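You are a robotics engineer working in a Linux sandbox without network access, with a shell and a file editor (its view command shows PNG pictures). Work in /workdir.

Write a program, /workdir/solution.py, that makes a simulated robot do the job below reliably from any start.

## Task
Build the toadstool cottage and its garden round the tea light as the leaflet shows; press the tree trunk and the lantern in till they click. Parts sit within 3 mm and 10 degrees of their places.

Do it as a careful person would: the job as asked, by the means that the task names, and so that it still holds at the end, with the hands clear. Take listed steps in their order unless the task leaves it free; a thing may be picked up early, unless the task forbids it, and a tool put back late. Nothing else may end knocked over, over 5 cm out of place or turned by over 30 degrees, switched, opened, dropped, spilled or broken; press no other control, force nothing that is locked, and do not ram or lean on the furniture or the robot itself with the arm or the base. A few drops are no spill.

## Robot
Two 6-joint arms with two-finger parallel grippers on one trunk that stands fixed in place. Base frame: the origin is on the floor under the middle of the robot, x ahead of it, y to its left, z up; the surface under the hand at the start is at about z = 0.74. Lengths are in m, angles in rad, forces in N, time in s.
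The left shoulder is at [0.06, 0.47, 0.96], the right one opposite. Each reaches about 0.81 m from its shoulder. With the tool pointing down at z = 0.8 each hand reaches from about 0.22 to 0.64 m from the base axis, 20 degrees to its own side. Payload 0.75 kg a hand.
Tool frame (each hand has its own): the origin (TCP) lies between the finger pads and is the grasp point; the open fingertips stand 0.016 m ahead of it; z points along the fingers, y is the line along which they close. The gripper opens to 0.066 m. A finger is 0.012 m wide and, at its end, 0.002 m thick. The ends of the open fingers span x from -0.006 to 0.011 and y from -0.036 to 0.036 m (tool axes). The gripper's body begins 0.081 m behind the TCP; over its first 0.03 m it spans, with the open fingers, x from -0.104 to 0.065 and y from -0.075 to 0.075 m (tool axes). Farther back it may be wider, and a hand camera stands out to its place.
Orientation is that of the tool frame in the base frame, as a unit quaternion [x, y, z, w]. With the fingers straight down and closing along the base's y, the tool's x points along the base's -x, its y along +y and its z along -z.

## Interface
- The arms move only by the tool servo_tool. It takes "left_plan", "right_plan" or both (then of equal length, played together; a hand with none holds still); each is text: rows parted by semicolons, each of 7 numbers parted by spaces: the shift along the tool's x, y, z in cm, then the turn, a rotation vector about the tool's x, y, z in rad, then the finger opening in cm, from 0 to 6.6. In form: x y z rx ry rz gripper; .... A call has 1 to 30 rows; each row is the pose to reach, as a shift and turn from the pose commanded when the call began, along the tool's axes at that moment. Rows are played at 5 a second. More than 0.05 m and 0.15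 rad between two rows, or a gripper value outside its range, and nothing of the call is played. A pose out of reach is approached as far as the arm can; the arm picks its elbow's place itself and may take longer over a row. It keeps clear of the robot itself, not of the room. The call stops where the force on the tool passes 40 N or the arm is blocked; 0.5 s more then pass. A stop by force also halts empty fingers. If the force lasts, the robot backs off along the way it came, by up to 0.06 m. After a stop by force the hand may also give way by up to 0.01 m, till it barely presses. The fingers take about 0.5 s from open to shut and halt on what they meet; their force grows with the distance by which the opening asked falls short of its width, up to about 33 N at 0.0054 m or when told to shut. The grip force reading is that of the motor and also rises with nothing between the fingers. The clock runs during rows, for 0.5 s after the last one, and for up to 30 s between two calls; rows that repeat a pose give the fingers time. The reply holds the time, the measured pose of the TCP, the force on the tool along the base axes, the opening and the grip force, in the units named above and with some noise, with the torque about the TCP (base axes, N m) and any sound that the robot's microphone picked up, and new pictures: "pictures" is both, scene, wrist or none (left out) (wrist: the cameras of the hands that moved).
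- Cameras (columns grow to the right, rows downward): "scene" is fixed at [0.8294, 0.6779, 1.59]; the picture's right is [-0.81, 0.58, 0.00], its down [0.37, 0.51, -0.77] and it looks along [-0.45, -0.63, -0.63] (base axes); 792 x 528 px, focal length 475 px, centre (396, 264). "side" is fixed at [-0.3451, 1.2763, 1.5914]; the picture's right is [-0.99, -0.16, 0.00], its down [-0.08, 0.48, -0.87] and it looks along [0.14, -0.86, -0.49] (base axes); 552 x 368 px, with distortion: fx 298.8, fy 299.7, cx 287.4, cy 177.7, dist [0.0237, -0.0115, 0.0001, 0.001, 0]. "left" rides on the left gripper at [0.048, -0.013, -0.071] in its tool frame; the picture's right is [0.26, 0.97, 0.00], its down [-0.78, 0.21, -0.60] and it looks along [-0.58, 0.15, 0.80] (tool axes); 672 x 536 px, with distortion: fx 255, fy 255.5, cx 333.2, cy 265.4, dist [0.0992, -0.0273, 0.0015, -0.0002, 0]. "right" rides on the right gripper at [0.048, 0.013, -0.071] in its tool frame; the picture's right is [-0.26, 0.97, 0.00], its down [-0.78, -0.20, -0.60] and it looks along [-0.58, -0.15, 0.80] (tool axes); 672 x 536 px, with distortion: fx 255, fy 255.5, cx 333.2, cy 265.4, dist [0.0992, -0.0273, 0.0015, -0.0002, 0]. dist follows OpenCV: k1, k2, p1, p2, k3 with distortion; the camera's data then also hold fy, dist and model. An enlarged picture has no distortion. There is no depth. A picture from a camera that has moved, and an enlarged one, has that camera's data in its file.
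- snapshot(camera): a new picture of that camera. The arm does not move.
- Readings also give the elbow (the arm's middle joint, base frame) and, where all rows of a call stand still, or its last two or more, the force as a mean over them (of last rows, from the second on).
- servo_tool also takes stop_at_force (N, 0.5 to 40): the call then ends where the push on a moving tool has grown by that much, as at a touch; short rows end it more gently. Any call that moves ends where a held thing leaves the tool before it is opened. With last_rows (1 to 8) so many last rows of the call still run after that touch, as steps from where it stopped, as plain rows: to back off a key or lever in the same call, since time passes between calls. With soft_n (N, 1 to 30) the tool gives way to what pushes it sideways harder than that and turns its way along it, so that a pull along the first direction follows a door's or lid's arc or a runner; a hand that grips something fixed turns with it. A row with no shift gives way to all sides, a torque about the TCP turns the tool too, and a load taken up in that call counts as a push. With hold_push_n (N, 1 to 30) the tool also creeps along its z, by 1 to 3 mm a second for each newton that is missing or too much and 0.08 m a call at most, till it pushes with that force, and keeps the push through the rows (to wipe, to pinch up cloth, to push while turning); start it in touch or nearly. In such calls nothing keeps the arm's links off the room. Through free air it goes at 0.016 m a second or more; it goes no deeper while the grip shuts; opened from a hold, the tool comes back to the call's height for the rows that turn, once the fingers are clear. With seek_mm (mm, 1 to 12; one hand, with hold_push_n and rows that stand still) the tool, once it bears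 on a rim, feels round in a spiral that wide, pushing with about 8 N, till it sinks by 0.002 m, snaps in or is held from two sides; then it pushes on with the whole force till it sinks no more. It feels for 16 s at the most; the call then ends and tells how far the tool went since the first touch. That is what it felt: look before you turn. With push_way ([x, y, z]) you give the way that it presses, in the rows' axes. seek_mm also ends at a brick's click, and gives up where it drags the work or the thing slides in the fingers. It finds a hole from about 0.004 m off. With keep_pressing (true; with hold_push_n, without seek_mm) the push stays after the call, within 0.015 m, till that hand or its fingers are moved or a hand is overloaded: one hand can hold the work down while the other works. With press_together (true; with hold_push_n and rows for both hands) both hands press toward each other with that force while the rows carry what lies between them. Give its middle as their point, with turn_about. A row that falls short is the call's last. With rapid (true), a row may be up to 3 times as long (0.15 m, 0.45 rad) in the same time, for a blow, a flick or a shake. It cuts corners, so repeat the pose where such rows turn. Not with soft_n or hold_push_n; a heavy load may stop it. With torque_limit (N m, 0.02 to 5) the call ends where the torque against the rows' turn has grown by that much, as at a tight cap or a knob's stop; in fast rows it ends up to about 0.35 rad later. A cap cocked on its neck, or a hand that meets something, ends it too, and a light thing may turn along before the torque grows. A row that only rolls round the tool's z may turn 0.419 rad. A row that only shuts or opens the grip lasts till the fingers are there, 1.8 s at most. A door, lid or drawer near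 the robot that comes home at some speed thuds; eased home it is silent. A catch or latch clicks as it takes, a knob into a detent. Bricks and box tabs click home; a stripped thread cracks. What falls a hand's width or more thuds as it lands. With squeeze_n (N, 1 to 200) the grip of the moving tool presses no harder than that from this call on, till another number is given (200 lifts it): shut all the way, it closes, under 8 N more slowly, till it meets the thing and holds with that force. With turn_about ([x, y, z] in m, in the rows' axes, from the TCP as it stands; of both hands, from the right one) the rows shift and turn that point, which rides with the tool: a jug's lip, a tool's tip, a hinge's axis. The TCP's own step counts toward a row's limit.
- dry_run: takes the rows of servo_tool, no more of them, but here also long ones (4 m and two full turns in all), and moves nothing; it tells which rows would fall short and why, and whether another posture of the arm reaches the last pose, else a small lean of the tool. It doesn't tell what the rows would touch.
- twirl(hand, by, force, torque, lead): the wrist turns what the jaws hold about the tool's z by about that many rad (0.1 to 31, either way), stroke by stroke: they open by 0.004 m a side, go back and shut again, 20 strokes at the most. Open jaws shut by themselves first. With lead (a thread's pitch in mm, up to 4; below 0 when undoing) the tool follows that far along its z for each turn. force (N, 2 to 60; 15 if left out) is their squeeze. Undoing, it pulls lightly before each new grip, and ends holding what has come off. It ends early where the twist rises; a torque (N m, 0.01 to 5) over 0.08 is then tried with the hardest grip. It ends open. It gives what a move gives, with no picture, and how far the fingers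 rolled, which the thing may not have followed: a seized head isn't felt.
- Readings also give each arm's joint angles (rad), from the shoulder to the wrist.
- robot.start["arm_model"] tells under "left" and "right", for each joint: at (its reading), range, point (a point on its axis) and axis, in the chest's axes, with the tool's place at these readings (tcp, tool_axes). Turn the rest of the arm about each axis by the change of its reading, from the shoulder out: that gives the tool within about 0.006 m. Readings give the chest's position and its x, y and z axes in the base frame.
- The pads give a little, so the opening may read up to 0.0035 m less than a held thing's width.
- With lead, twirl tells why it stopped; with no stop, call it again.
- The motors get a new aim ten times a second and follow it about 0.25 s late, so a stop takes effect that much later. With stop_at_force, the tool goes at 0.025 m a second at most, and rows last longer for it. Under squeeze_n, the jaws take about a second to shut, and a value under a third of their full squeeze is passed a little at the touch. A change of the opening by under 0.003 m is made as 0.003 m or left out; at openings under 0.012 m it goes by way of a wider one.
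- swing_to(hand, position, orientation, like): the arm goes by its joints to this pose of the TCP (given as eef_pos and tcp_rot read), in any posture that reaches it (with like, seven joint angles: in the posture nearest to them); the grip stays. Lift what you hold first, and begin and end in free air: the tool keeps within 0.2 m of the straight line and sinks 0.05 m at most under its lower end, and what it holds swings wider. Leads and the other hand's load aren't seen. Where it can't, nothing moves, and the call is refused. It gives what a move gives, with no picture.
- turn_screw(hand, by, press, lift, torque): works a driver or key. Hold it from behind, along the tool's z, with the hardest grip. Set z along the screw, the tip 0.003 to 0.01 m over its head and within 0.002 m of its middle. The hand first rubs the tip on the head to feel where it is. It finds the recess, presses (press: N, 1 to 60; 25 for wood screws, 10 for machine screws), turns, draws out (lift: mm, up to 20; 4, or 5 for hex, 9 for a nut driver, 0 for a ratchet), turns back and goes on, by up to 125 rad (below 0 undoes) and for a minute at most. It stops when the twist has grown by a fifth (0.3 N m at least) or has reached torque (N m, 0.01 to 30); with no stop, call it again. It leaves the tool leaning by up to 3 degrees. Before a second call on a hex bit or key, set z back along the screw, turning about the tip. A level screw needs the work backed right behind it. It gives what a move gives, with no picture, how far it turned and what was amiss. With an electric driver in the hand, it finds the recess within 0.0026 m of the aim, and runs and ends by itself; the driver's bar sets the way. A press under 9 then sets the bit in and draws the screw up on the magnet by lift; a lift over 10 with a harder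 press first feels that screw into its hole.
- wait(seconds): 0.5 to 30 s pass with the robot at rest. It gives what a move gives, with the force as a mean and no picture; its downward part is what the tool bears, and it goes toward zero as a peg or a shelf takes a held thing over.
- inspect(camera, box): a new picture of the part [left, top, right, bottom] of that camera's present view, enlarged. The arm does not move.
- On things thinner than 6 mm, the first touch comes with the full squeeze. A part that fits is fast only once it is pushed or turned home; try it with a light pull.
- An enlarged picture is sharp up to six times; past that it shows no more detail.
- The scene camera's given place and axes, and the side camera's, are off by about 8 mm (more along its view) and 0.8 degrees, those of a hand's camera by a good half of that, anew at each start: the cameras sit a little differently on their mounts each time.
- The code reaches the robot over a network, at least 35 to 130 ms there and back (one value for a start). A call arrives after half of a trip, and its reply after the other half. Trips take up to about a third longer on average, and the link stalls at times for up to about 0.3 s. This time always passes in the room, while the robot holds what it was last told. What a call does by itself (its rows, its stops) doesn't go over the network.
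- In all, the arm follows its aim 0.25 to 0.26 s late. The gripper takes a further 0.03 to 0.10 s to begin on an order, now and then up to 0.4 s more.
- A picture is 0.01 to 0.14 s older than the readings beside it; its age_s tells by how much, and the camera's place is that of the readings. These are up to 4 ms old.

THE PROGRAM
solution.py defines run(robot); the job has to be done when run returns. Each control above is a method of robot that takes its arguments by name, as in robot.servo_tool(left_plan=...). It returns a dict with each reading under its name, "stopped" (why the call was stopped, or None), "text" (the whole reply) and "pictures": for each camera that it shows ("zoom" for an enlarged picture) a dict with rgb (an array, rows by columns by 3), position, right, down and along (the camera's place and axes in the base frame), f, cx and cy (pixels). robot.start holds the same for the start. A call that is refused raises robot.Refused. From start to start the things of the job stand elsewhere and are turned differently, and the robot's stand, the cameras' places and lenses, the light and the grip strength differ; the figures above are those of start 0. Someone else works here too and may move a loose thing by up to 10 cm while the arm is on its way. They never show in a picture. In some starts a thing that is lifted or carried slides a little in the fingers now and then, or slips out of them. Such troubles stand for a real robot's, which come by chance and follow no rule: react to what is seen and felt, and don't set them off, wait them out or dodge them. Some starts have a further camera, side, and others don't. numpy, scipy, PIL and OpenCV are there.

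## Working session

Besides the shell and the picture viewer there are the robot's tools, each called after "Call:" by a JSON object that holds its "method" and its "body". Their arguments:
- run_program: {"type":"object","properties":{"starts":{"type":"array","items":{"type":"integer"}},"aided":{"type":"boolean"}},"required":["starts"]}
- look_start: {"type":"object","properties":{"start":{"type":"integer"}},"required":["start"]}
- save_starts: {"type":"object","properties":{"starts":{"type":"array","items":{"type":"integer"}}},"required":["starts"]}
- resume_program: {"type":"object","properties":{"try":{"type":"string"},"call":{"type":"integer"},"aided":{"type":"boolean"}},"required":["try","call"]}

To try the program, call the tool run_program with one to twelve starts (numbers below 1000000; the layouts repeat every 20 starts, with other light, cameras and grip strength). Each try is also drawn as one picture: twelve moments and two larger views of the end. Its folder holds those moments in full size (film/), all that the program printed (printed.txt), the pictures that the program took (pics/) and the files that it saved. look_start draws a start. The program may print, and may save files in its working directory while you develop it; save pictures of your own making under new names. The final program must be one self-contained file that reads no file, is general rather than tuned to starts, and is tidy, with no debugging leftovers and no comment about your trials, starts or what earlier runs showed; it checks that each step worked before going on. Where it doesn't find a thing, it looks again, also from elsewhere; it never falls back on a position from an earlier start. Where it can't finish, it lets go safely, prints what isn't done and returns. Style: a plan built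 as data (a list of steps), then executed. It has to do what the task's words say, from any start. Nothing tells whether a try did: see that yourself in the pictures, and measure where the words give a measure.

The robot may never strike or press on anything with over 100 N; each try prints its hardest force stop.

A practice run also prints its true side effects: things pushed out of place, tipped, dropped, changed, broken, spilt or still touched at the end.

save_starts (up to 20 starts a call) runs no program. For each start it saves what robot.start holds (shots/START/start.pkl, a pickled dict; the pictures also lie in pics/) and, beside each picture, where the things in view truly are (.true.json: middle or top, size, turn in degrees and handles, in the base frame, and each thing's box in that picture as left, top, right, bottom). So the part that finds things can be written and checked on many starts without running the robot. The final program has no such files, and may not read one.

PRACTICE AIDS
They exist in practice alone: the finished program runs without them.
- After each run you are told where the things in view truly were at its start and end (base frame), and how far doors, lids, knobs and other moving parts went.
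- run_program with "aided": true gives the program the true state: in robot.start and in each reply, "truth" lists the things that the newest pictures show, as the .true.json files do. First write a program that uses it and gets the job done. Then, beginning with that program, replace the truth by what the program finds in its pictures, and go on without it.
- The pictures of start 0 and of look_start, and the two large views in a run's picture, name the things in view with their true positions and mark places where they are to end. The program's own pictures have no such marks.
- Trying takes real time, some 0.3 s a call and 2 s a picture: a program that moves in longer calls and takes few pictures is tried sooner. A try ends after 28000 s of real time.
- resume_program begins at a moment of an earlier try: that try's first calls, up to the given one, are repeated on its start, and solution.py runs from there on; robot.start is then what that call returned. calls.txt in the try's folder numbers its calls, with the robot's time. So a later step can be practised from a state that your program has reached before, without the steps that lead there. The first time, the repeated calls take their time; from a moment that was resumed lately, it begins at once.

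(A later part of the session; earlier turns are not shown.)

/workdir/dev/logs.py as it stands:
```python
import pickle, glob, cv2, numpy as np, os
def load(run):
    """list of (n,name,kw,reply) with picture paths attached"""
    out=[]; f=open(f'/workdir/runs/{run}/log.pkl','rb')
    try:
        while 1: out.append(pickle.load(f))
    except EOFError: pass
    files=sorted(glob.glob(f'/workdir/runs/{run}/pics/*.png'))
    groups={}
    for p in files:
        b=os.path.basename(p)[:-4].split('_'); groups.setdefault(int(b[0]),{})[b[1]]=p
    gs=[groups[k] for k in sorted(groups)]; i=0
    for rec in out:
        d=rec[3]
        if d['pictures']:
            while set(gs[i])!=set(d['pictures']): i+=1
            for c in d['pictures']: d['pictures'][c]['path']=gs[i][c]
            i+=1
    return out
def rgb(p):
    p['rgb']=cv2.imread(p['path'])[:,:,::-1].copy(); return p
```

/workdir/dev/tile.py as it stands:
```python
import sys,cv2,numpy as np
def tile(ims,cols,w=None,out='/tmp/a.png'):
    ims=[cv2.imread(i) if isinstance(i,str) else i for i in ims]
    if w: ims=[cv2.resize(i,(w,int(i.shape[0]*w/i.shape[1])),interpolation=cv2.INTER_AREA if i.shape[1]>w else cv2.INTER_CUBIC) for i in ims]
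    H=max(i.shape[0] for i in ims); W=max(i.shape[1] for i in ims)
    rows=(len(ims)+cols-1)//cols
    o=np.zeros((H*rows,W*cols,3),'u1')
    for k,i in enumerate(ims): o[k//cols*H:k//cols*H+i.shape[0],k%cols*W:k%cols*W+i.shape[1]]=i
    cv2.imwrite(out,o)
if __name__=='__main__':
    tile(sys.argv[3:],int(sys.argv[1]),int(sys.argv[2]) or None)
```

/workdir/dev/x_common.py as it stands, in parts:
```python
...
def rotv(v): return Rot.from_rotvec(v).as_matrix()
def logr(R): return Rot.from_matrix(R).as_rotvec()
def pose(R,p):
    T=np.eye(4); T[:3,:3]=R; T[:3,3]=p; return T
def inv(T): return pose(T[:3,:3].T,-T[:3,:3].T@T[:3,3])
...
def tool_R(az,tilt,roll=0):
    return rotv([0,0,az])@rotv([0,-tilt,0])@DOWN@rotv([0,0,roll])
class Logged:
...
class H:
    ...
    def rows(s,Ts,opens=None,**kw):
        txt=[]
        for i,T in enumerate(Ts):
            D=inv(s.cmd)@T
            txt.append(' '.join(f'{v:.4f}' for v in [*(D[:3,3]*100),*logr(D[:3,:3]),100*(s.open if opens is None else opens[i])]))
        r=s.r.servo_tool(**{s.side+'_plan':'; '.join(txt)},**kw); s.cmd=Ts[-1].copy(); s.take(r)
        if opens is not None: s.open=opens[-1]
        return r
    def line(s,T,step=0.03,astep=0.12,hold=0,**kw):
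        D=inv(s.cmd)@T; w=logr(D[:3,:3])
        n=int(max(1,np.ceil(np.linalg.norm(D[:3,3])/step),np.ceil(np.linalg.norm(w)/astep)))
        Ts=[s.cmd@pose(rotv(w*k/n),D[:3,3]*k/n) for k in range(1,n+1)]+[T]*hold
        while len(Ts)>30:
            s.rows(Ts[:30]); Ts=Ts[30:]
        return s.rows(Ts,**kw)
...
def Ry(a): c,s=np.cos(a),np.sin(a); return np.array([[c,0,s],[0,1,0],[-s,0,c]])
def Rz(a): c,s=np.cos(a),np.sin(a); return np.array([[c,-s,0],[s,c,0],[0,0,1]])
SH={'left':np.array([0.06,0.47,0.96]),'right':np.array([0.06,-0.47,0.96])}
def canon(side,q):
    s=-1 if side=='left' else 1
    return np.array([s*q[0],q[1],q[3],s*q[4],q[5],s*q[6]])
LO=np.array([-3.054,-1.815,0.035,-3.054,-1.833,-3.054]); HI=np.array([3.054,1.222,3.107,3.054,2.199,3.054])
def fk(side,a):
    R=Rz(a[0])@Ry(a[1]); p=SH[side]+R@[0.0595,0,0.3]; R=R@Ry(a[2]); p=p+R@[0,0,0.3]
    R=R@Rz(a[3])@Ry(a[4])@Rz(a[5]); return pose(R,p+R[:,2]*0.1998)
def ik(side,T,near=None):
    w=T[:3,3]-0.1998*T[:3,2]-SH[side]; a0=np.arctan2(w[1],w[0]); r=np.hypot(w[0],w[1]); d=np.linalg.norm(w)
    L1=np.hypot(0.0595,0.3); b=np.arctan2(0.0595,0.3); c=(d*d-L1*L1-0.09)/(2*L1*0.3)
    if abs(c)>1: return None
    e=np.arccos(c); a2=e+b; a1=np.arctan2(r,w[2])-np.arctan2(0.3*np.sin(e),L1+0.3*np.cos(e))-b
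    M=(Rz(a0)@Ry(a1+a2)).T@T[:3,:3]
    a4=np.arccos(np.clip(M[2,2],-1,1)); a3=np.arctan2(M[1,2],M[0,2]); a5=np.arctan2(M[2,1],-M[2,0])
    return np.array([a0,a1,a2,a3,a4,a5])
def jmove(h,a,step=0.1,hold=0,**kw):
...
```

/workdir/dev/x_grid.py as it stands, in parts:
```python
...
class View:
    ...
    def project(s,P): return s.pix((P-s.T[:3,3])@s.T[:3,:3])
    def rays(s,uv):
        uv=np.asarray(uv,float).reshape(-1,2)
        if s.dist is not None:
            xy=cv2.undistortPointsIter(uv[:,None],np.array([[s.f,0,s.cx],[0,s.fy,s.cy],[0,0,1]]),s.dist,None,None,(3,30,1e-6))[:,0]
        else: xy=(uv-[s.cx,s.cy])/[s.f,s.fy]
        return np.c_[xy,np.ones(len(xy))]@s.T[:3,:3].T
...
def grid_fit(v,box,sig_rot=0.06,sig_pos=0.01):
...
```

```bash
cd /workdir; cat > /tmp/t.py <<'EOF'
import sys; sys.path.insert(0,'dev')
from x_grid import *
from scipy.optimize import least_squares
np.set_printoptions(precision=2,suppress=True,linewidth=220)
R,I,tab=pickle.load(open('/tmp/ba.pkl','rb'))
def Rx(a): c,s=np.cos(a),np.sin(a); return np.array([[1,0,0],[0,c,-s],[0,s,c]])
def frames(side,a,dl=np.zeros(3)):
    R0=Rz(a[0]); p0=SH[side]; R1=R0@Ry(a[1]); p2=p0+R1@[0.0595+dl[0],0,0.3+dl[1]]; R2=R1@Ry(a[2]); p4=p2+R2@[0,0,0.3+dl[2]]
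    R3=R2@Rz(a[3]); R4=R3@Ry(a[4]); R5=R4@Rz(a[5])
    return [p0,p0,p2,p4,p4,p4],[R0[:,2],R1[:,1],R2[:,1],R3[:,2],R4[:,1],R5[:,2]],pose(R5,p4+R5[:,2]*0.1998)
def torques(side,a):
    P,A,T=frames(side,a)
    ms=[(0.8,(P[0]+P[2])/2+0.1*(P[2]-P[0]),1),(0.75,(P[2]+P[4])/2,2),(0.9,(T@[-0.012,0,-0.115,1])[:3],5)]
    return np.array([sum(np.cross(c-P[j],[0,0,-9.81*m])@A[j] for m,c,l in ms if l>=j) for j in range(6)])
for st in range(3):
  for side in ('left','right'):
    rs=[r for r in R[st] if r['side']==side and r['cam']!='zoom']
    A=[ik(side,pose(Rot.from_quat(r['read'][side+'_tcp_rot']).as_matrix(),r['read'][side+'_eef_pos'])) for r in rs]
    Q=[canon(side,r['read'][side+'_joint angles']) for r in rs]
    TQ=[torques(side,a) for a in Q]
    C0=np.mean([inv(fk(side,a))@r['v'].T0 for a,r in zip(Q,rs)],0); U,_,Vt=np.linalg.svd(C0[:3,:3]); C0[:3,:3]=U@Vt
    dirs=np.sign(np.diff(np.vstack([Q[0],Q]),axis=0))
    def res(x,mask):
        x=x*mask; out=[]
        for a,tq,r,dr in zip(Q,TQ,rs,dirs):
            b=a+x[:6]+x[6:12]*tq+x[24:30]*dr+x[33:39]*np.tanh(tq/0.03)
            T=frames(side,b,x[30:33])[2]@C0@pose(rotv(x[12:15]),x[15:18])
            T=pose(rotv(x[18:21])@T[:3,:3],rotv(x[18:21])@(T[:3,3]-SH[side])+SH[side]+x[21:24])
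            out.append(np.r_[(r['v'].T[:3,3]-T[:3,3])*1e3,np.degrees(logr(r['v'].T[:3,:3]@T[:3,:3].T))*3])
        return np.r_[np.ravel(out),x*5]
    for nm,idx in (('off+cam',[*range(6),*range(12,18)]),('+flex',range(18)),('+base',range(24)),('+dir',[*range(18),*range(24,30)]),('+len',[*range(18),*range(30,33)]),('+gsign',[*range(18),*range(33,39)]),('all',range(39))):
        mask=np.zeros(39); mask[list(idx)]=1
        s=least_squares(res,np.zeros(39),args=(mask,),loss='soft_l1'); e=s.fun[:-39].reshape(-1,6); x=s.x*mask*1e3
        print(st,side,nm,np.sqrt((e**2).mean(0))/[1,1,1,3,3,3])
        if nm in('+flex','all') and st<2: print('      off',x[:6],'flex',x[6:12],'cam',x[12:18], *(('\n      base',x[18:24],'dir',x[24:30],'len',x[30:33],'gs',x[33:]) if nm=='all' else ()))
EOF
python3 /tmp/t.py
```

```text
0 left off+cam [1.8  0.69 0.8  0.17 0.16 0.11]
0 left +flex [1.62 0.73 0.79 0.18 0.16 0.08]
      off [ -8.21 -10.14 -10.28  59.17 -19.13   0.77] flex [ -0.     0.19   5.29   6.73   8.22 -41.63] cam [ 8.74 -0.55  0.59 -0.69 -2.44  5.81]
0 left +base [0.24 0.18 0.29 0.04 0.05 0.04]
0 left +dir [1.54 0.77 0.77 0.18 0.16 0.08]
0 left +len [1.27 0.8  0.52 0.18 0.13 0.07]
0 left +gsign [1.62 0.73 0.78 0.18 0.15 0.08]
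0 left all [0.21 0.16 0.26 0.04 0.05 0.04]
      off [ -9.09  -2.27  -1.43  60.17 -12.01  -3.91] flex [-0.    1.18 -3.98  1.38  0.29  0.76] cam [ 9.18  4.75 -1.19 -2.29 -1.12  5.29] 
      base [ 3.42  6.99 -9.09  0.74  7.04  0.24] dir [ 0.07 -0.44 -0.4   0.15 -0.38  0.08] len [-2.96 -0.76  0.52] gs [ 0.   -2.27 -1.43  0.34 -0.26  0.06]
0 right off+cam [2.24 0.88 1.11 0.13 0.16 0.11]
0 right +flex [2.33 0.84 0.66 0.17 0.12 0.08]
      off [ -6.58  31.06 -37.37  45.83   4.46   4.61] flex [ 0.   -1.63  1.33 -1.56 -9.44 21.44] cam [-5.89 -0.87  5.03  1.12  0.43 -3.68]
0 right +base [0.2  0.19 0.28 0.05 0.05 0.05]
0 right +dir [1.86 0.71 0.71 0.16 0.14 0.13]
0 right +len [1.63 1.02 0.52 0.1  0.09 0.07]
0 right +gsign [2.3  0.85 0.65 0.16 0.13 0.09]
0 right all [0.19 0.2  0.27 0.05 0.04 0.05]
      off [-7.17 -0.69 -0.52 42.09 -4.61  0.9 ] flex [-0.    0.31 -0.47  0.03  1.08 14.47] cam [-6.4   2.86  3.28 -0.39 -0.48 -3.75] 
      base [ 4.34  1.22 -7.17  4.12  8.28  0.52] dir [ 0.08 -0.1  -0.09 -0.47  0.02 -0.18] len [-0.62 -0.28  0.11] gs [ 0.   -0.69 -0.52  0.12  0.57 -0.5 ]
1 left off+cam [3.05 2.57 1.11 0.33 0.33 0.2 ]
1 left +flex [2.96 2.74 0.59 0.38 0.28 0.17]
      off [ 18.19  37.44 -47.13  35.98  52.77 -11.66] flex [ 0.   -1.99  5.36 -6.16 -4.59 33.6 ] cam [-5.96 10.29 -6.7  -2.74  3.11  8.87]
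1 left +base [2.17 2.19 0.42 0.05 0.04 0.06]
1 left +dir [2.99 2.7  0.59 0.37 0.27 0.17]
1 left +len [2.96 2.74 0.58 0.37 0.29 0.18]
1 left +gsign [2.96 2.73 0.6  0.38 0.29 0.18]
1 left all [2.14 2.18 0.39 0.05 0.04 0.05]
      off [ -3.79  -1.9   -2.16  36.59  43.81 -24.38] flex [ 0.   -0.03  0.98  0.67  0.34 -7.83] cam [ -6.33  19.83 -15.29  -3.8    1.46   9.85] 
      base [ 4.95  3.36 -3.79 12.26  7.25  0.68] dir [ 0.05 -0.23  0.29  0.06  0.29 -0.4 ] len [ 0.75 -0.44  0.53] gs [-0.   -1.9  -2.16  0.33  1.8   0.74]
1 right off+cam [4.45 2.99 3.06 0.12 0.14 0.25]
1 right +flex [4.38 2.71 0.92 0.26 0.28 0.1 ]
      off [ 12.37  96.03 -76.17 -29.36  38.98 -11.82] flex [  0.    -4.86   1.41 -18.26 -17.59 104.53] cam [ -0.47   4.22 -11.65   0.88   8.89 -18.15]
1 right +base [0.16 0.17 0.3  0.04 0.04 0.05]
1 right +dir [4.09 2.62 0.99 0.24 0.27 0.17]
1 right +len [1.77 3.16 0.68 0.07 0.13 0.06]
1 right +gsign [4.37 2.72 0.91 0.26 0.29 0.11]
1 right all [0.15 0.15 0.27 0.04 0.04 0.04]
      off [  4.71   0.96   1.76 -28.43  23.24 -13.3 ] flex [-0.   -0.07 -1.86  2.29 -1.2  16.57] cam [ -5.68   4.78 -13.08   1.05   3.08 -13.33] 
      base [-3.21  5.55  4.71 11.55 11.18  0.1 ] dir [ 0.12 -0.31 -0.19  0.21  0.26 -0.33] len [-2.58  0.54 -0.61] gs [ 0.    0.96  1.76  0.25 -0.14 -1.  ]
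2 left off+cam [ 4.2  18.61  1.1   0.25  0.21  0.14]
2 left +flex [ 3.66 18.12  1.24  0.22  0.24  0.12]
2 left +base [ 2.04 20.7   0.27  0.06  0.06  0.04]
2 left +dir [ 3.11 18.32  1.35  0.23  0.25  0.16]
2 left +len [ 2.71 18.68  0.93  0.25  0.23  0.14]
2 left +gsign [ 3.55 18.16  1.2   0.23  0.22  0.12]
2 left all [ 2.   20.65  0.27  0.06  0.07  0.04]
2 right off+cam [4.23 1.76 1.48 0.21 0.21 0.2 ]
2 right +flex [4.17 1.37 0.73 0.25 0.28 0.14]
2 right +base [0.25 0.26 0.29 0.04 0.05 0.06]
2 right +dir [3.81 1.53 0.71 0.27 0.28 0.19]
2 right +len [1.64 1.83 0.59 0.1  0.19 0.08]
2 right +gsign [4.14 1.4  0.72 0.24 0.29 0.14]
2 right all [0.22 0.26 0.28 0.04 0.05 0.06]
```

```bash
cd /workdir; cat > /tmp/exp.py <<'EOF'
def run(robot):
    robot=Logged(robot)
    L=H(robot,'left'); R=H(robot,'right')
    out=[]
    for h,o,sg in ((L,R,1),(R,L,-1)):
        jmove(o,ik(o.side,pose(tool_R(0,0.1),[0.36,-sg*0.45,1.05])))
        a=ik(h.side,pose(tool_R(-0.8*sg,0.4),[0.46,0.06*sg,0.87]))
        jmove(h,a,hold=3,pictures='wrist')
        def go(seq,tag,pic=True):
            r=h.rows([fk(h.side,a+np.array(d)) for d in seq],pictures='wrist' if pic else 'none')
            out.append((robot.n-1,h.side,tag,a+np.array(seq[-1]),canon(h.side,h.q)))
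        z=np.zeros(6); one=np.ones(6)*[1,-1,1,1,1,1]
        for k in range(3): go([z]*4,'rest')
        for v in [*range(2,30,3),*range(26,-30,-3),*range(-26,1,3)]: go([one*v*1e-3],'ramp')
        for k in range(3): go([z]*4,'rest')
        if sg==1:
          for v in (30,0,-30,0):
            go([one*v*1e-3],'step')
            for k in range(3): go([one*v*1e-3]*(1+4*k),'hold')
    pickle.dump(out,open('out.pkl','wb'))
EOF
cat dev/x_common.py /tmp/exp.py > solution.py
```

```text
(no output)
```

Call:
{"method": "run_program", "body": {"starts": [0]}}

```text
start 0: the program ran to its end; ended at 111 s after 108 calls; force stops 0; side effects: none; picture: runs/006_start0/film.png
truly, at the start (base frame, m): electric tea light middle [0.431, 0.011, 0.764], turned -13.0 degrees; cottage wall middle [0.322, 0.289, 0.774], turned 92.0 degrees; brown door panel middle [0.347, 0.223, 0.767], turned 145.0 degrees; blue window panel middle [0.615, 0.068, 0.759], turned 107.0 degrees; blue window panel middle [0.557, -0.28, 0.759], turned -125.0 degrees; red toadstool roof middle [0.463, -0.211, 0.774], turned -133.0 degrees; white roof spot middle [0.558, 0.359, 0.75], turned 164.0 degrees; white roof spot middle [0.422, 0.208, 0.759], turned -104.0 degrees; white roof spot middle [0.44, -0.054, 0.759], turned 47.0 degrees; white roof spot middle [0.507, 0.152, 0.759], turned 63.0 degrees; large tree tier middle [0.419, 0.327, 0.757], turned -116.0 degrees; medium tree tier middle [0.654, -0.129, 0.748], turned 79.0 degrees; small tree tier middle [0.5, 0.255, 0.761], turned -90.0 degrees; white fence middle [0.595, -0.165, 0.771], turned -90.0 degrees; white fence middle [0.595, -0.24, 0.771], turned -90.0 degrees; tree trunk middle [0.595, -0.3, 0.788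], turned -90.0 degrees
truly, at the end (base frame, m): electric tea light middle [0.431, 0.011, 0.764], turned -13.0 degrees; cottage wall middle [0.322, 0.289, 0.774], turned 92.0 degrees; brown door panel middle [0.347, 0.223, 0.767], turned 145.0 degrees; blue window panel middle [0.615, 0.068, 0.759], turned 107.0 degrees; blue window panel middle [0.557, -0.28, 0.759], turned -125.0 degrees; red toadstool roof middle [0.463, -0.211, 0.774], turned -133.0 degrees; white roof spot middle [0.558, 0.359, 0.75], turned 164.0 degrees; white roof spot middle [0.422, 0.208, 0.759], turned -104.0 degrees; white roof spot middle [0.44, -0.054, 0.759], turned 47.0 degrees; white roof spot middle [0.507, 0.152, 0.759], turned 63.0 degrees; large tree tier middle [0.419, 0.327, 0.757], turned -116.0 degrees; medium tree tier middle [0.654, -0.129, 0.748], turned 79.0 degrees; small tree tier middle [0.5, 0.255, 0.761], turned -90.0 degrees; white fence middle [0.595, -0.165, 0.771], turned -90.0 degrees; white fence middle [0.595, -0.24, 0.771], turned -90.0 degrees; tree trunk middle [0.595, -0.3, 0.788], turned -90.0 degrees
```

```bash
cd /workdir; cat > /tmp/t.py <<'EOF'
import sys; sys.path.insert(0,'dev')
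from logs import *
from x_grid import *
np.set_printoptions(precision=1,suppress=True,linewidth=220,formatter={'float':'{:6.1f}'.format})
L=load('006_start0'); out=pickle.load(open('runs/006_start0/out.pkl','rb'))
ref={}
for n,side,tag,c,m in out:
    v=View(rgb(L[n][3]['pictures'][side])); g=grid_fit(v,(0.29,0.67,-0.37,0.37))
    d=L[n][3]; Tm=pose(Rot.from_quat(d[side+'_tcp_rot']).as_matrix(),d[side+'_eef_pos']); am=ik(side,Tm)
    if side not in ref: ref[side]=(c,inv(Tm)@v.T0,g['T']@inv(v.T0))
    c0,C,D=ref[side]
    T=inv(D)@g['T']; T[:2,3]+=np.round((v.T0[:2,3]-T[:2,3])/0.01)*0.01
    at=ik(side,T@inv(C))
    if side=='left' or tag=='ramp' and n%2: print(side[0],tag[:4],'%5.1f %4.0f'%(d['clock'],(c-c0)[0]*1e3),(m-c0)*1e3,(at-c0)*1e3)
EOF
python3 /tmp/t.py
```

```text
l rest   7.1    0 [   1.4   -1.0    1.7    4.5    2.7   -5.5] [   1.4   -2.9    4.8    4.0   -0.7   -5.1]
l rest   8.5    0 [   1.4   -1.0    1.7    4.5    2.7   -5.5] [   1.3   -2.5    4.0    4.1   -0.6   -5.1]
l rest   9.9    0 [   1.4   -1.0    1.7    4.5    2.7   -5.5] [   1.2   -2.2    3.3    4.2   -0.7   -5.1]
l ramp  10.6    2 [   1.4   -1.0    0.7    4.5    0.7   -3.5] [   1.1   -2.0    3.1    4.2   -0.8   -4.2]
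l ramp  11.4    5 [   1.4   -1.0    0.7    4.5    2.7   -3.5] [   1.1   -1.9    3.2    4.3   -0.3   -2.7]
l ramp  12.2    8 [   3.4   -1.0    3.7   13.5    4.7   -1.5] [   3.4   -1.8    5.6   12.6    1.3   -1.6]
l ramp  12.9   11 [   8.4   -1.0    3.7   13.5   11.7    6.5] [   8.7   -1.9    6.9   13.0    7.9    6.2]
l ramp  13.7   14 [  13.4   -1.0    5.7   13.5   18.7   12.5] [  13.5   -2.0   10.0   13.1   15.0   11.7]
l ramp  14.5   17 [  15.4   -1.0    7.7   13.5   21.7   13.5] [  15.4   -2.2   11.0   13.3   16.9   13.3]
l ramp  15.3   20 [  17.4   -1.0    7.7   18.5   25.7   20.5] [  16.4   -2.4   12.5   20.0   20.6   20.0]
l ramp  16.0   23 [  22.4   -1.0   12.7   20.5   25.7   26.5] [  21.4   -2.6   18.1   20.4   20.8   26.3]
l ramp  16.8   26 [  24.4   -1.0   21.7   20.5   25.7   29.5] [  23.7   -3.0   27.1   21.6   20.6   29.9]
l ramp  17.6   29 [  27.4   -3.0   21.7   22.5   30.7   33.5] [  27.9   -4.1   27.7   22.2   24.5   33.6]
l ramp  18.3   26 [  27.4   -3.0   21.7   24.5   34.7   33.5] [  28.0   -4.5   27.8   24.2   29.2   33.5]
l ramp  19.1   23 [  26.4   -3.0   17.7   25.5   34.7   19.5] [  25.5   -4.9   22.9   26.1   29.6   19.4]
l ramp  19.9   20 [  22.4   -5.0   17.7   25.5   30.7   17.5] [  23.3   -5.2   22.3   26.1   26.1   17.0]
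l ramp  20.6   17 [  22.4   -5.0   15.7   17.5   25.7   15.5] [  22.5   -5.2   21.6   17.3   20.8   15.6]
l ramp  21.4   14 [  19.4   -5.0   15.7   17.5   23.7   15.5] [  18.4   -5.5   21.0   16.6   19.2   15.2]
l ramp  22.3   11 [  12.4   -5.0   10.7   17.5   23.7    6.5] [  12.2   -5.6   14.4   16.6   19.7    7.0]
l ramp  23.1    8 [  12.4   -5.0    8.7   15.5   20.7    5.5] [  11.3   -5.6   13.4   16.1   15.9    5.4]
l ramp  23.8    5 [   8.4   -5.0    8.7    6.5   13.7    5.5] [   9.6   -5.5   11.9    6.5   10.4    4.6]
l ramp  24.7    2 [   5.4   -5.0    1.7    6.5   13.7    1.5] [   5.3   -5.4    5.0    6.4   10.5    2.5]
l ramp  25.5   -1 [   1.4   -3.0    0.7    4.5   11.7   -1.5] [   1.5   -3.6    1.8    4.9    8.3   -1.1]
l ramp  26.2   -4 [  -1.6   -1.0   -1.3    4.5    7.7   -3.5] [  -1.2   -1.5    0.4    4.6    5.4   -3.6]
l ramp  27.0   -7 [  -1.6    1.0   -1.3   -7.5    2.7   -1.5] [  -2.2   -0.5   -0.4   -7.2    0.2   -2.4]
l ramp  27.8  -10 [  -5.6    4.0   -5.3   -7.5   -4.3   -5.5] [  -6.3    3.6   -3.1   -7.5   -5.5   -5.9]
l ramp  28.6  -13 [  -8.6   11.0  -13.3   -7.5   -4.3  -10.5] [  -9.4    9.2  -12.5   -7.4   -5.8  -10.5]
l ramp  29.3  -16 [ -12.6   13.0  -13.3   -7.5   -6.3  -15.5] [ -13.1   11.7  -13.3   -7.6   -7.6  -15.7]
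l ramp  30.1  -19 [ -12.6   15.0  -13.3  -19.5  -13.3  -13.5] [ -13.5   13.4  -13.6  -20.1  -14.6  -14.3]
l ramp  30.9  -22 [ -17.6   18.0  -17.3  -19.5  -14.3  -19.5] [ -18.3   16.5  -16.7  -20.3  -16.1  -20.4]
l ramp  31.7  -25 [ -21.6   23.0  -24.3  -19.5  -14.3  -22.5] [ -21.3   22.2  -23.7  -20.3  -16.3  -23.6]
l ramp  32.4  -28 [ -24.6   27.0  -27.3  -19.5  -14.3  -27.5] [ -25.1   24.5  -28.1  -20.4  -16.1  -29.4]
l ramp  33.2  -26 [ -24.6   27.0  -27.3  -21.5  -19.3  -29.5] [ -25.4   24.7  -28.6  -22.4  -20.2  -29.5]
l ramp  34.0  -23 [ -24.6   27.0  -27.3  -21.5  -16.3  -26.5] [ -25.5   24.9  -28.6  -22.2  -17.3  -26.3]
l ramp  34.8  -20 [ -22.6   27.0  -27.3  -21.5  -16.3  -26.5] [ -22.8   25.0  -27.0  -22.0  -16.8  -26.2]
l ramp  35.6  -17 [ -19.6   27.0  -24.3  -10.5   -7.3  -24.5] [ -20.6   25.1  -24.4  -11.8   -9.4  -24.4]
l ramp  36.4  -14 [ -15.6   27.0  -22.3  -10.5   -7.3  -20.5] [ -16.8   24.9  -22.3  -11.8  -10.0  -21.1]
l ramp  37.2  -11 [ -14.6   27.0  -19.3  -10.5   -7.3  -19.5] [ -14.6   24.8  -17.7  -11.1  -10.3  -19.9]
l ramp  37.9   -8 [  -7.6   27.0  -15.3  -10.5   -4.3   -1.5] [  -8.9   24.7  -12.9  -11.7   -8.1   -2.3]
l ramp  38.7   -5 [  -5.6   25.0  -13.3   -8.5   -0.3   -3.5] [  -7.0   24.5  -12.1  -10.1   -2.7   -4.6]
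l ramp  39.5   -2 [  -5.6   25.0  -10.3   -1.5   -0.3   -3.5] [  -6.8   24.1   -8.4   -1.9   -2.9   -3.7]
l rest  40.9    0 [  -1.6   23.0   -3.3   -1.5   -0.3   -1.5] [  -3.5   21.4   -0.2   -1.9   -3.4   -1.6]
l rest  42.2    0 [  -1.6   22.0   -1.3   -1.5   -0.3   -1.5] [  -3.4   20.7    0.4   -1.9   -3.4   -1.6]
l rest  43.6    0 [  -1.6   22.0   -1.3   -1.5   -0.3   -1.5] [  -3.3   19.9    1.0   -1.9   -3.4   -1.6]
l step  44.4   30 [  31.4   -5.0   24.7   29.5   28.7   27.5] [  29.9   -6.0   29.8   29.1   23.3   28.4]
l hold  45.1   30 [  31.4   -6.0   26.7   29.5   28.7   29.5] [  30.3   -7.1   31.9   29.8   24.1   29.6]
l hold  46.7   30 [  31.4   -6.0   26.7   29.5   28.7   29.5] [  30.3   -7.9   32.7   30.0   24.4   29.6]
l hold  49.1   30 [  31.4   -8.0   27.7   29.5   30.7   29.5] [  30.3   -9.2   33.7   30.1   24.7   29.8]
l step  49.9    0 [  -0.6   -8.0   12.7    8.5    4.7   -0.5] [   1.5   -9.9   15.1    8.5    2.4    1.1]
l hold  50.6    0 [  -0.6   -8.0   10.7    8.5    4.7   -0.5] [   0.2   -9.4   12.8    8.4    2.5    0.1]
l hold  52.2    0 [  -0.6   -8.0    8.7    8.5    4.7   -0.5] [   0.2   -9.0   12.1    8.4    2.0   -0.0]
l hold  54.6    0 [  -0.6   -6.0    8.7    8.5    4.7   -0.5] [   0.2   -8.3   10.7    8.2    2.0   -0.1]
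l step  55.4  -30 [ -28.6   25.0  -22.3  -26.5  -23.3  -22.5] [ -27.7   22.9  -22.8  -26.9  -24.2  -22.9]
l hold  56.1  -30 [ -28.6   27.0  -24.3  -26.5  -23.3  -22.5] [ -28.9   24.5  -25.4  -27.4  -24.4  -23.6]
l hold  57.7  -30 [ -28.6   27.0  -26.3  -26.5  -23.3  -22.5] [ -29.0   24.9  -26.1  -27.4  -24.9  -23.7]
l hold  60.1  -30 [ -28.6   27.0  -27.3  -26.5  -25.3  -22.5] [ -28.9   25.6  -27.5  -27.7  -25.0  -23.6]
l step  60.9    0 [   3.4   27.0   -8.3   -1.5   -0.3   -5.5] [   1.0   26.0   -5.4   -2.1   -3.9   -5.4]
l hold  61.6    0 [   3.4   27.0   -6.3   -1.5   -0.3   -5.5] [   1.5   25.5   -3.3   -1.5   -3.9   -5.0]
l hold  63.2    0 [   3.4   27.0   -5.3   -0.5   -0.3   -5.5] [   1.5   24.6   -2.7   -1.5   -3.5   -4.9]
l hold  65.6    0 [   1.4   25.0   -5.3   -0.5   -0.3   -5.5] [   1.5   23.4   -1.8   -1.3   -3.2   -4.8]
r ramp  78.6    5 [   3.6   -5.0   -1.3    7.5    9.7   -1.5] [   4.2   -5.9    0.3    3.9    7.2    1.7]
r ramp  80.2   11 [   8.6   -5.0    1.7   15.5   11.7    5.5] [   9.9   -5.8    4.1   12.4    7.6    7.9]
r ramp  82.0   17 [  15.6   -5.0    8.7   15.5   18.7   13.5] [  17.1   -6.2   11.8   12.3   14.8   16.4]
r ramp  83.6   23 [  22.6   -6.0   17.7   24.5   21.7   19.5] [  23.5   -6.7   20.8   22.0   18.5   23.6]
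r ramp  85.2   29 [  28.6   -6.0   21.7   35.5   27.7   22.5] [  28.3   -7.4   25.0   31.1   23.7   26.8]
r ramp  86.7   23 [  24.6   -6.0   21.7   33.5   27.7   19.5] [  23.8   -8.1   25.4   29.9   24.7   22.7]
r ramp  88.2   17 [  17.6   -8.0   17.7   29.5   23.7   12.5] [  18.5   -8.3   20.6   27.0   21.4   16.8]
r ramp  89.8   11 [  12.6   -8.0   10.7   22.5   23.7   10.5] [  13.3   -8.4   14.3   20.7   21.4   13.4]
r ramp  91.3    5 [   7.6   -8.0    8.7   10.5   14.7    8.5] [   7.7   -8.2   11.4    7.3   11.4   12.2]
r ramp  92.9   -1 [   1.6   -6.0    1.7    5.5   13.7    3.5] [   2.4   -6.6    3.8    2.5    9.8    6.7]
r ramp  94.4   -7 [  -5.4   -1.0   -3.3    1.5   -0.3  -15.5] [  -4.5   -1.4   -0.8   -0.0   -4.3  -12.1]
r ramp  96.2  -13 [ -12.4    8.0   -8.3    0.5   -6.3  -22.5] [ -12.5    6.6   -7.1   -2.8   -9.9  -19.8]
r ramp  97.8  -19 [ -17.4   13.0  -19.3   -4.5   -9.3  -26.5] [ -17.5   11.4  -16.9   -7.7  -12.9  -23.4]
r ramp  99.3  -25 [ -22.4   20.0  -24.3  -18.5  -16.3  -24.5] [ -21.4   17.0  -21.7  -21.8  -19.5  -22.4]
r ramp 100.9  -26 [ -26.4   23.0  -27.3  -22.5  -19.3  -27.5] [ -26.0   21.4  -26.1  -24.0  -22.6  -26.3]
r ramp 102.4  -20 [ -20.4   23.0  -27.3  -13.5  -14.3  -26.5] [ -21.2   21.7  -26.1  -17.2  -19.0  -22.7]
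r ramp 104.0  -14 [ -13.4   23.0  -24.3  -10.5  -13.3  -19.5] [ -13.7   21.6  -21.6  -12.8  -16.2  -17.0]
r ramp 105.6   -8 [ -10.4   23.0  -13.3   -3.5   -7.3  -10.5] [ -10.1   21.1  -10.7   -6.0  -11.7   -7.4]
r ramp 107.2   -2 [  -5.4   22.0   -6.3    0.5   -4.3   -6.5] [  -5.7   20.4   -3.5   -3.0   -7.1   -3.3]
```

```bash
cd /workdir; cat > /tmp/head.py <<'EOF'
import re
src=open('dev/x_common.py').read()+re.sub(r'from x_common import \*\n','',open('dev/x_grid.py').read())
open('solution.py','w').write(src+open('/tmp/exp.py').read())
EOF
cp /tmp/head.py dev/mk.py
cat > /tmp/exp.py <<'EOF'
def zoom_at(robot,side,pic,P,size):
    v=View(pic); uv=v.project(np.array(P)); half=max(size/2/np.linalg.norm(np.array(P)-v.T[:3,3])*v.f*1.2,45)
    b=[uv[0]-half*1.25,uv[1]-half,uv[0]+half*1.25,uv[1]+half]
    b=[max(b[0],0),max(b[1],0),min(b[2],v.w),min(b[3],v.h)]
    if b[2]-b[0]>20 and b[3]-b[1]>20: return robot.inspect(camera=side,box=[int(x) for x in b])
def run(robot):
    robot=Logged(robot)
    L=H(robot,'left'); R=H(robot,'right')
    jmove(R,ik('right',pose(tool_R(0,0.1),[0.36,-0.45,1.05])))
    for y in (0.24,0.08):
        r=jmove(L,ik('left',pose(tool_R(0,1.15),[0.54,y,0.95])),hold=3,pictures='wrist')
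        for b in ([190,40,340,160],[320,40,470,160],[190,140,340,260],[320,140,470,260]): robot.inspect(camera='left',box=b)
    jmove(L,ik('left',pose(tool_R(0,0.4),[0.45,0.2,0.97])))
    tgt={'left':[('base',[0.51,0.02,0.775],0.07),('light',[0.431,0.011,0.764],0.04),('wall',[0.322,0.289,0.774],0.085),('door',[0.347,0.223,0.767],0.05),('win',[0.615,0.068,0.759],0.04),('spot',[0.422,0.208,0.759],0.03),('large',[0.419,0.327,0.757],0.05),('small',[0.5,0.255,0.761],0.035)],
         'right':[('roof',[0.463,-0.211,0.774],0.1),('med',[0.654,-0.129,0.748],0.045),('fence',[0.595,-0.165,0.771],0.055),('trunk',[0.595,-0.3,0.788],0.09),('lantern',[0.32,-0.185,0.755],0.07),('win',[0.557,-0.28,0.759],0.04),('holes',[0.46,-0.04,0.77],0.08)]}
    out=[]
    for h,o,sg in ((L,R,1),(R,L,-1)):
        jmove(o,ik(o.side,pose(tool_R(0,0.1),[0.36,-sg*0.45,1.05])))
        for name,P,size in tgt[h.side]:
            P=np.array(P); cands=[]
            for az in np.radians(np.arange(-180,180,15)):
                for tilt in (0,0.3,0.6,0.8):
                  for dist in (0.16,0.19,0.23):
                    Rr=tool_R(az,tilt); d=np.array([-0.33,0,0.944])
                    p=P-Rr@(np.array([0.048,-0.013*sg,-0.071])+d*dist); T=pose(Rr,p); a=ik(h.side,T)
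                    if a is None or a[2]<0.45 or (a<LO+0.1).any() or (a>HI-0.1).any() or a[4]<0.25: continue
                    body=np.array([T@[x,y,z,1] for x,z in((-0.11,-0.081),(0.07,-0.06),(0,0.02)) for y in(-0.075,0.075)])
                    if body[:,2].min()<(0.815 if P[1]>-0.1 else 0.835) or body[:,0].max()>0.66: continue
                    cands.append((Rr@d,a,tilt,dist)); break
            if not cands: print('none',name); continue
            ch=[max(cands,key=lambda c:-c[0][2])]
            for k in range(3): ch.append(max(cands,key=lambda c:min(np.linalg.norm(c[0]-d[0]) for d in ch)))
            for c in sorted(ch,key=lambda c:c[1][5]):
                up=h.cmd.copy(); up[2,3]=max(up[2,3],0.95); au=ik(h.side,up)
                if au is not None: jmove(h,au)
                T=fk(h.side,c[1]); T[2,3]=max(T[2,3],0.95); au=ik(h.side,T)
                if au is not None: jmove(h,au)
                r=jmove(h,c[1],hold=5,pictures='wrist'); n=robot.n-1
                if r['stopped']: print(r['stopped'])
                pic=r['pictures'][h.side]; v=View(pic); g=grid_fit(v,(0.29,0.67,-0.37,0.37))
                if g is not None: pic=dict(pic,position=g['T'][:3,3],right=g['T'][:3,0],down=g['T'][:3,1],along=g['T'][:3,2])
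                if zoom_at(robot,h.side,pic,P,size*1.15): out.append((name,h.side,n,n+1))
        up=h.cmd.copy(); up[2,3]=0.97; h.line(up)
    pickle.dump(out,open('out.pkl','wb'))
EOF
python3 dev/mk.py
```

```text
(no output)
```

Call:
{"method": "run_program", "body": {"starts": [0]}}

```text
start 0: the program ran to its end; ended at 480 s after 254 calls; force stops 0; side effects: none; picture: runs/007_start0/film.png
truly, at the start (base frame, m): electric tea light middle [0.431, 0.011, 0.764], turned -13.0 degrees; cottage wall middle [0.322, 0.289, 0.774], turned 92.0 degrees; brown door panel middle [0.347, 0.223, 0.767], turned 145.0 degrees; blue window panel middle [0.615, 0.068, 0.759], turned 107.0 degrees; blue window panel middle [0.557, -0.28, 0.759], turned -125.0 degrees; red toadstool roof middle [0.463, -0.211, 0.774], turned -133.0 degrees; white roof spot middle [0.558, 0.359, 0.75], turned 164.0 degrees; white roof spot middle [0.422, 0.208, 0.759], turned -104.0 degrees; white roof spot middle [0.44, -0.054, 0.759], turned 47.0 degrees; white roof spot middle [0.507, 0.152, 0.759], turned 63.0 degrees; large tree tier middle [0.419, 0.327, 0.757], turned -116.0 degrees; medium tree tier middle [0.654, -0.129, 0.748], turned 79.0 degrees; small tree tier middle [0.5, 0.255, 0.761], turned -90.0 degrees; white fence middle [0.595, -0.165, 0.771], turned -90.0 degrees; white fence middle [0.595, -0.24, 0.771], turned -90.0 degrees; tree trunk middle [0.595, -0.3, 0.788], turned -90.0 degrees
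truly, at the end (base frame, m): electric tea light middle [0.431, 0.011, 0.764], turned -13.0 degrees; cottage wall middle [0.322, 0.289, 0.774], turned 92.0 degrees; brown door panel middle [0.347, 0.223, 0.767], turned 145.0 degrees; blue window panel middle [0.615, 0.068, 0.759], turned 107.0 degrees; blue window panel middle [0.557, -0.28, 0.759], turned -125.0 degrees; red toadstool roof middle [0.463, -0.211, 0.774], turned -133.0 degrees; white roof spot middle [0.558, 0.359, 0.75], turned 164.0 degrees; white roof spot middle [0.422, 0.208, 0.759], turned -104.0 degrees; white roof spot middle [0.44, -0.054, 0.759], turned 47.0 degrees; white roof spot middle [0.507, 0.152, 0.759], turned 63.0 degrees; large tree tier middle [0.419, 0.327, 0.757], turned -116.0 degrees; medium tree tier middle [0.654, -0.129, 0.748], turned 79.0 degrees; small tree tier middle [0.5, 0.255, 0.761], turned -90.0 degrees; white fence middle [0.595, -0.165, 0.771], turned -90.0 degrees; white fence middle [0.595, -0.24, 0.771], turned -90.0 degrees; tree trunk middle [0.595, -0.3, 0.788], turned -90.0 degrees
```

```bash
cd /workdir; cat runs/007_start0/printed.txt; cat > /tmp/t.py <<'EOF'
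import sys; sys.path.insert(0,'dev')
from logs import *
from x_grid import *
from tile import tile
L=load('007_start0'); out=pickle.load(open('runs/007_start0/out.pkl','rb'))
zs=[d['pictures']['zoom']['path'] for n,name,kw,d,dt in L if 'zoom' in d['pictures']]
tile([cv2.rotate(cv2.imread(z),cv2.ROTATE_180) for z in (zs[3],zs[2],zs[6],zs[1],zs[0],zs[4])],3)
V=[]
for name,side,n,m in out:
    v=View(rgb(L[n][3]['pictures'][side]),0.35); g=grid_fit(v,(0.29,0.67,-0.37,0.37))
    if g is None: print('no grid',name); continue
    mj=np.nan_to_num(g['major']).argmax(1); sh=(np.array([4,0])-mj+2)%5-2; T=g['T']; T[:2,3]+=sh*0.01
    V.append((name,side,L[m][3]['pictures']['zoom'],T)); print(name,round(g['frac'],2),g['n'],sh,end='; ')
pickle.dump(V,open('/tmp/V.pkl','wb'))
EOF
python3 /tmp/t.py
```

```text
base 0.97 2676 [0 0]; base 0.99 1996 [0 0]; base 0.96 2676 [0 0]; base 0.98 2066 [0 0]; light 0.99 4353 [0 0]; light 0.98 3606 [0 0]; light 0.98 4890 [0 0]; light 0.99 2295 [0 0]; wall 0.92 1887 [0 0]; wall 1.0 1536 [1 1]; wall 1.0 2096 [0 0]; wall 0.93 660 [0 0]; door 0.99 2416 [0 1]; door 0.94 2945 [0 0]; door 1.0 3359 [0 0]; door 0.96 1715 [0 0]; win 0.96 1680 [0 0]; win 0.97 1070 [0 0]; win 0.99 1877 [0 0]; win 0.97 1407 [0 0]; spot 0.95 3664 [0 0]; spot 0.98 3484 [0 1]; spot 0.95 3012 [0 0]; spot 0.98 4318 [0 0]; large 0.94 1900 [0 0]; large 0.99 2149 [1 1]; large 0.19 133 [2 0]; large 0.98 3132 [0 0]; small 0.97 3167 [0 0]; small 0.97 2945 [0 1]; small 0.96 3091 [0 0]; small 0.96 4798 [0 0]; roof 0.98 4896 [1 1]; roof 0.99 3369 [1 0]; roof 0.99 3280 [0 1]; roof 0.99 3021 [1 1]; med 0.98 911 [0 0]; med 0.98 1590 [0 1]; med 0.98 1743 [0 1]; med 0.99 1905 [0 1]; fence 0.98 2327 [1 0]; fence 0.99 3503 [0 1]; fence 0.99 2231 [0 1]; fence 0.98 1754 [0 1]; trunk 0.98 1896 [1 0];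 trunk 0.99 2187 [1 1]; trunk 0.97 923 [0 1]; trunk 0.97 347 [0 1]; lantern 0.99 3428 [1 1]; lantern 0.99 3534 [1 0]; lantern 0.99 2847 [0 1]; lantern 0.99 2744 [1 1]; win 0.97 4028 [1 0]; win 0.98 2694 [0 0]; win 0.99 1972 [0 1]; win 0.99 2347 [1 1]; holes 0.99 3809 [1 0]; holes 0.99 2631 [1 0]; holes 0.99 3770 [0 1]; holes 1.0 4983 [1 1]; 
```

View /tmp/a.png

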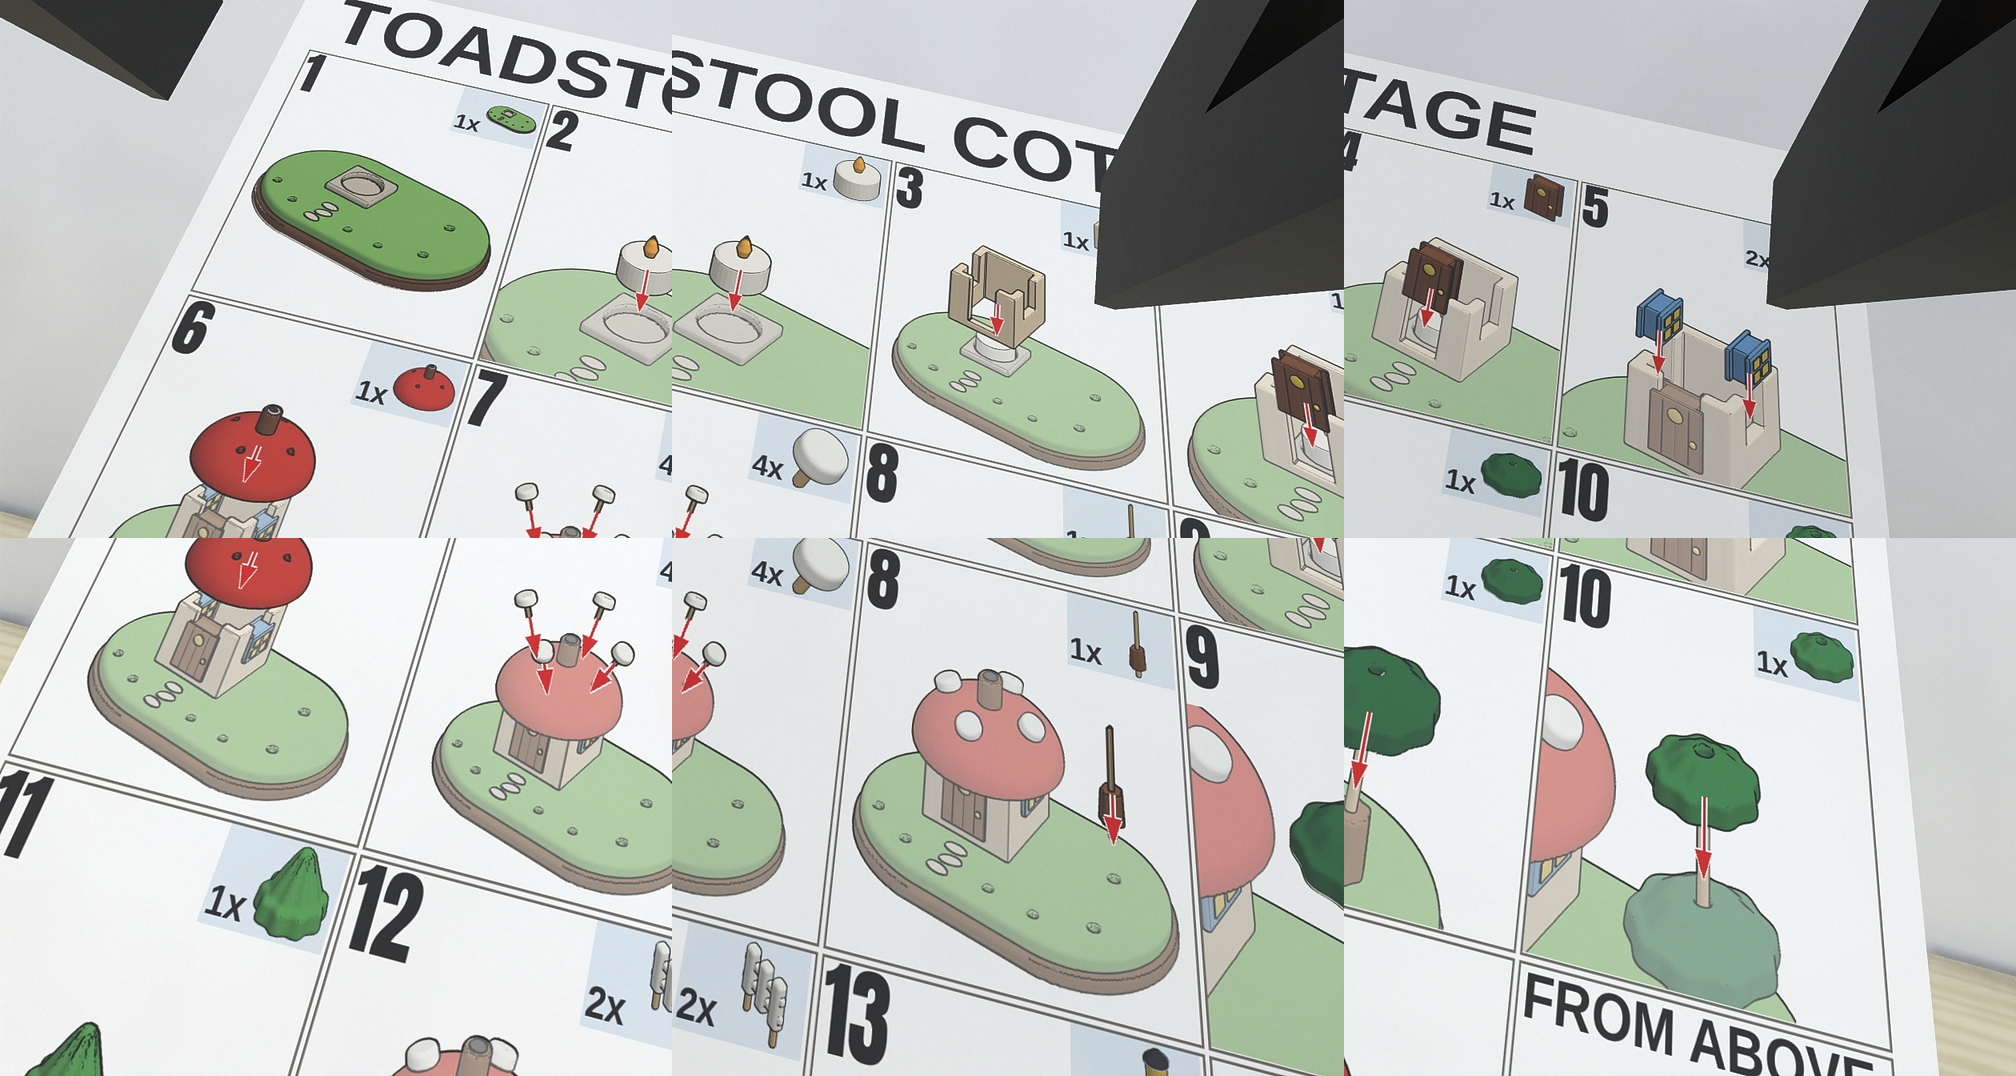

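```bash
cd /workdir; cp /tmp/V.pkl dev/V.pkl; cat > dev/showv.py <<'EOF'
import sys; sys.path.insert(0,'dev')
from logs import *
from x_grid import *
from tile import tile
V=pickle.load(open('dev/V.pkl','rb'))
def view(i):
    name,side,p,T=V[i]; v=View(rgb(dict(p)),0.4); v.cy+=0.4; v.T=T.copy(); return v
def upright(v,P,size,px=400):
    """same eye, looking straight at P with z up"""
    P=np.array(P,float); z=P-v.T[:3,3]; d=np.linalg.norm(z); z/=d; x=np.cross(z,[0,0,1.]) if abs(z[2])<0.97 else np.cross(np.cross(z,[0,-1.,0]),z); x/=np.linalg.norm(x); y=np.cross(z,x)
    w=View(dict(rgb=np.zeros((px,px,3),'u1'),f=px*d/size,cx=px/2,cy=px/2,right=x,down=y,along=z,position=v.T[:3,3]))
    uv=np.stack(np.meshgrid(np.arange(px),np.arange(px)),-1).reshape(-1,2)
    m=v.project(w.T[:3,3]+w.rays(uv)).reshape(px,px,2).astype('f4'); w.rgb=cv2.remap(v.rgb,m,None,cv2.INTER_CUBIC); return w
TG={'base':([0.51,0.02,0.77],0.07),'light':([0.431,0.011,0.764],0.05),'wall':([0.322,0.289,0.774],0.1),'door':([0.347,0.223,0.767],0.055),'winleft':([0.615,0.068,0.759],0.04),'spot':([0.422,0.208,0.759],0.032),'large':([0.419,0.327,0.757],0.055),'small':([0.5,0.255,0.761],0.04),'roof':([0.463,-0.211,0.774],0.11),'med':([0.654,-0.129,0.748],0.045),'fence':([0.595,-0.165,0.774],0.055),'trunk':([0.595,-0.3,0.793],0.085),'lantern':([0.32,-0.19,0.752],0.08),'winright':([0.557,-0.28,0.759],0.04),'holes':([0.47,-0.04,0.77],0.09)}
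def key(i): return V[i][0]+(V[i][1] if V[i][0]=='win' else '')
if __name__=='__main__':
    ims=[]
    for i in range(len(V)):
        if key(i) in sys.argv[1:]:
            im=upright(view(i),*TG[key(i)],px=380).rgb[:,:,::-1].copy(); cv2.putText(im,str(i),(5,20),0,0.6,(0,0,255),2); ims.append(im)
    tile(ims,4)
EOF
python3 dev/showv.py wall door winleft winright; cp /tmp/a.png /tmp/b.png;  python3 dev/showv.py fence trunk lantern spot
```

```text
(no output)
```

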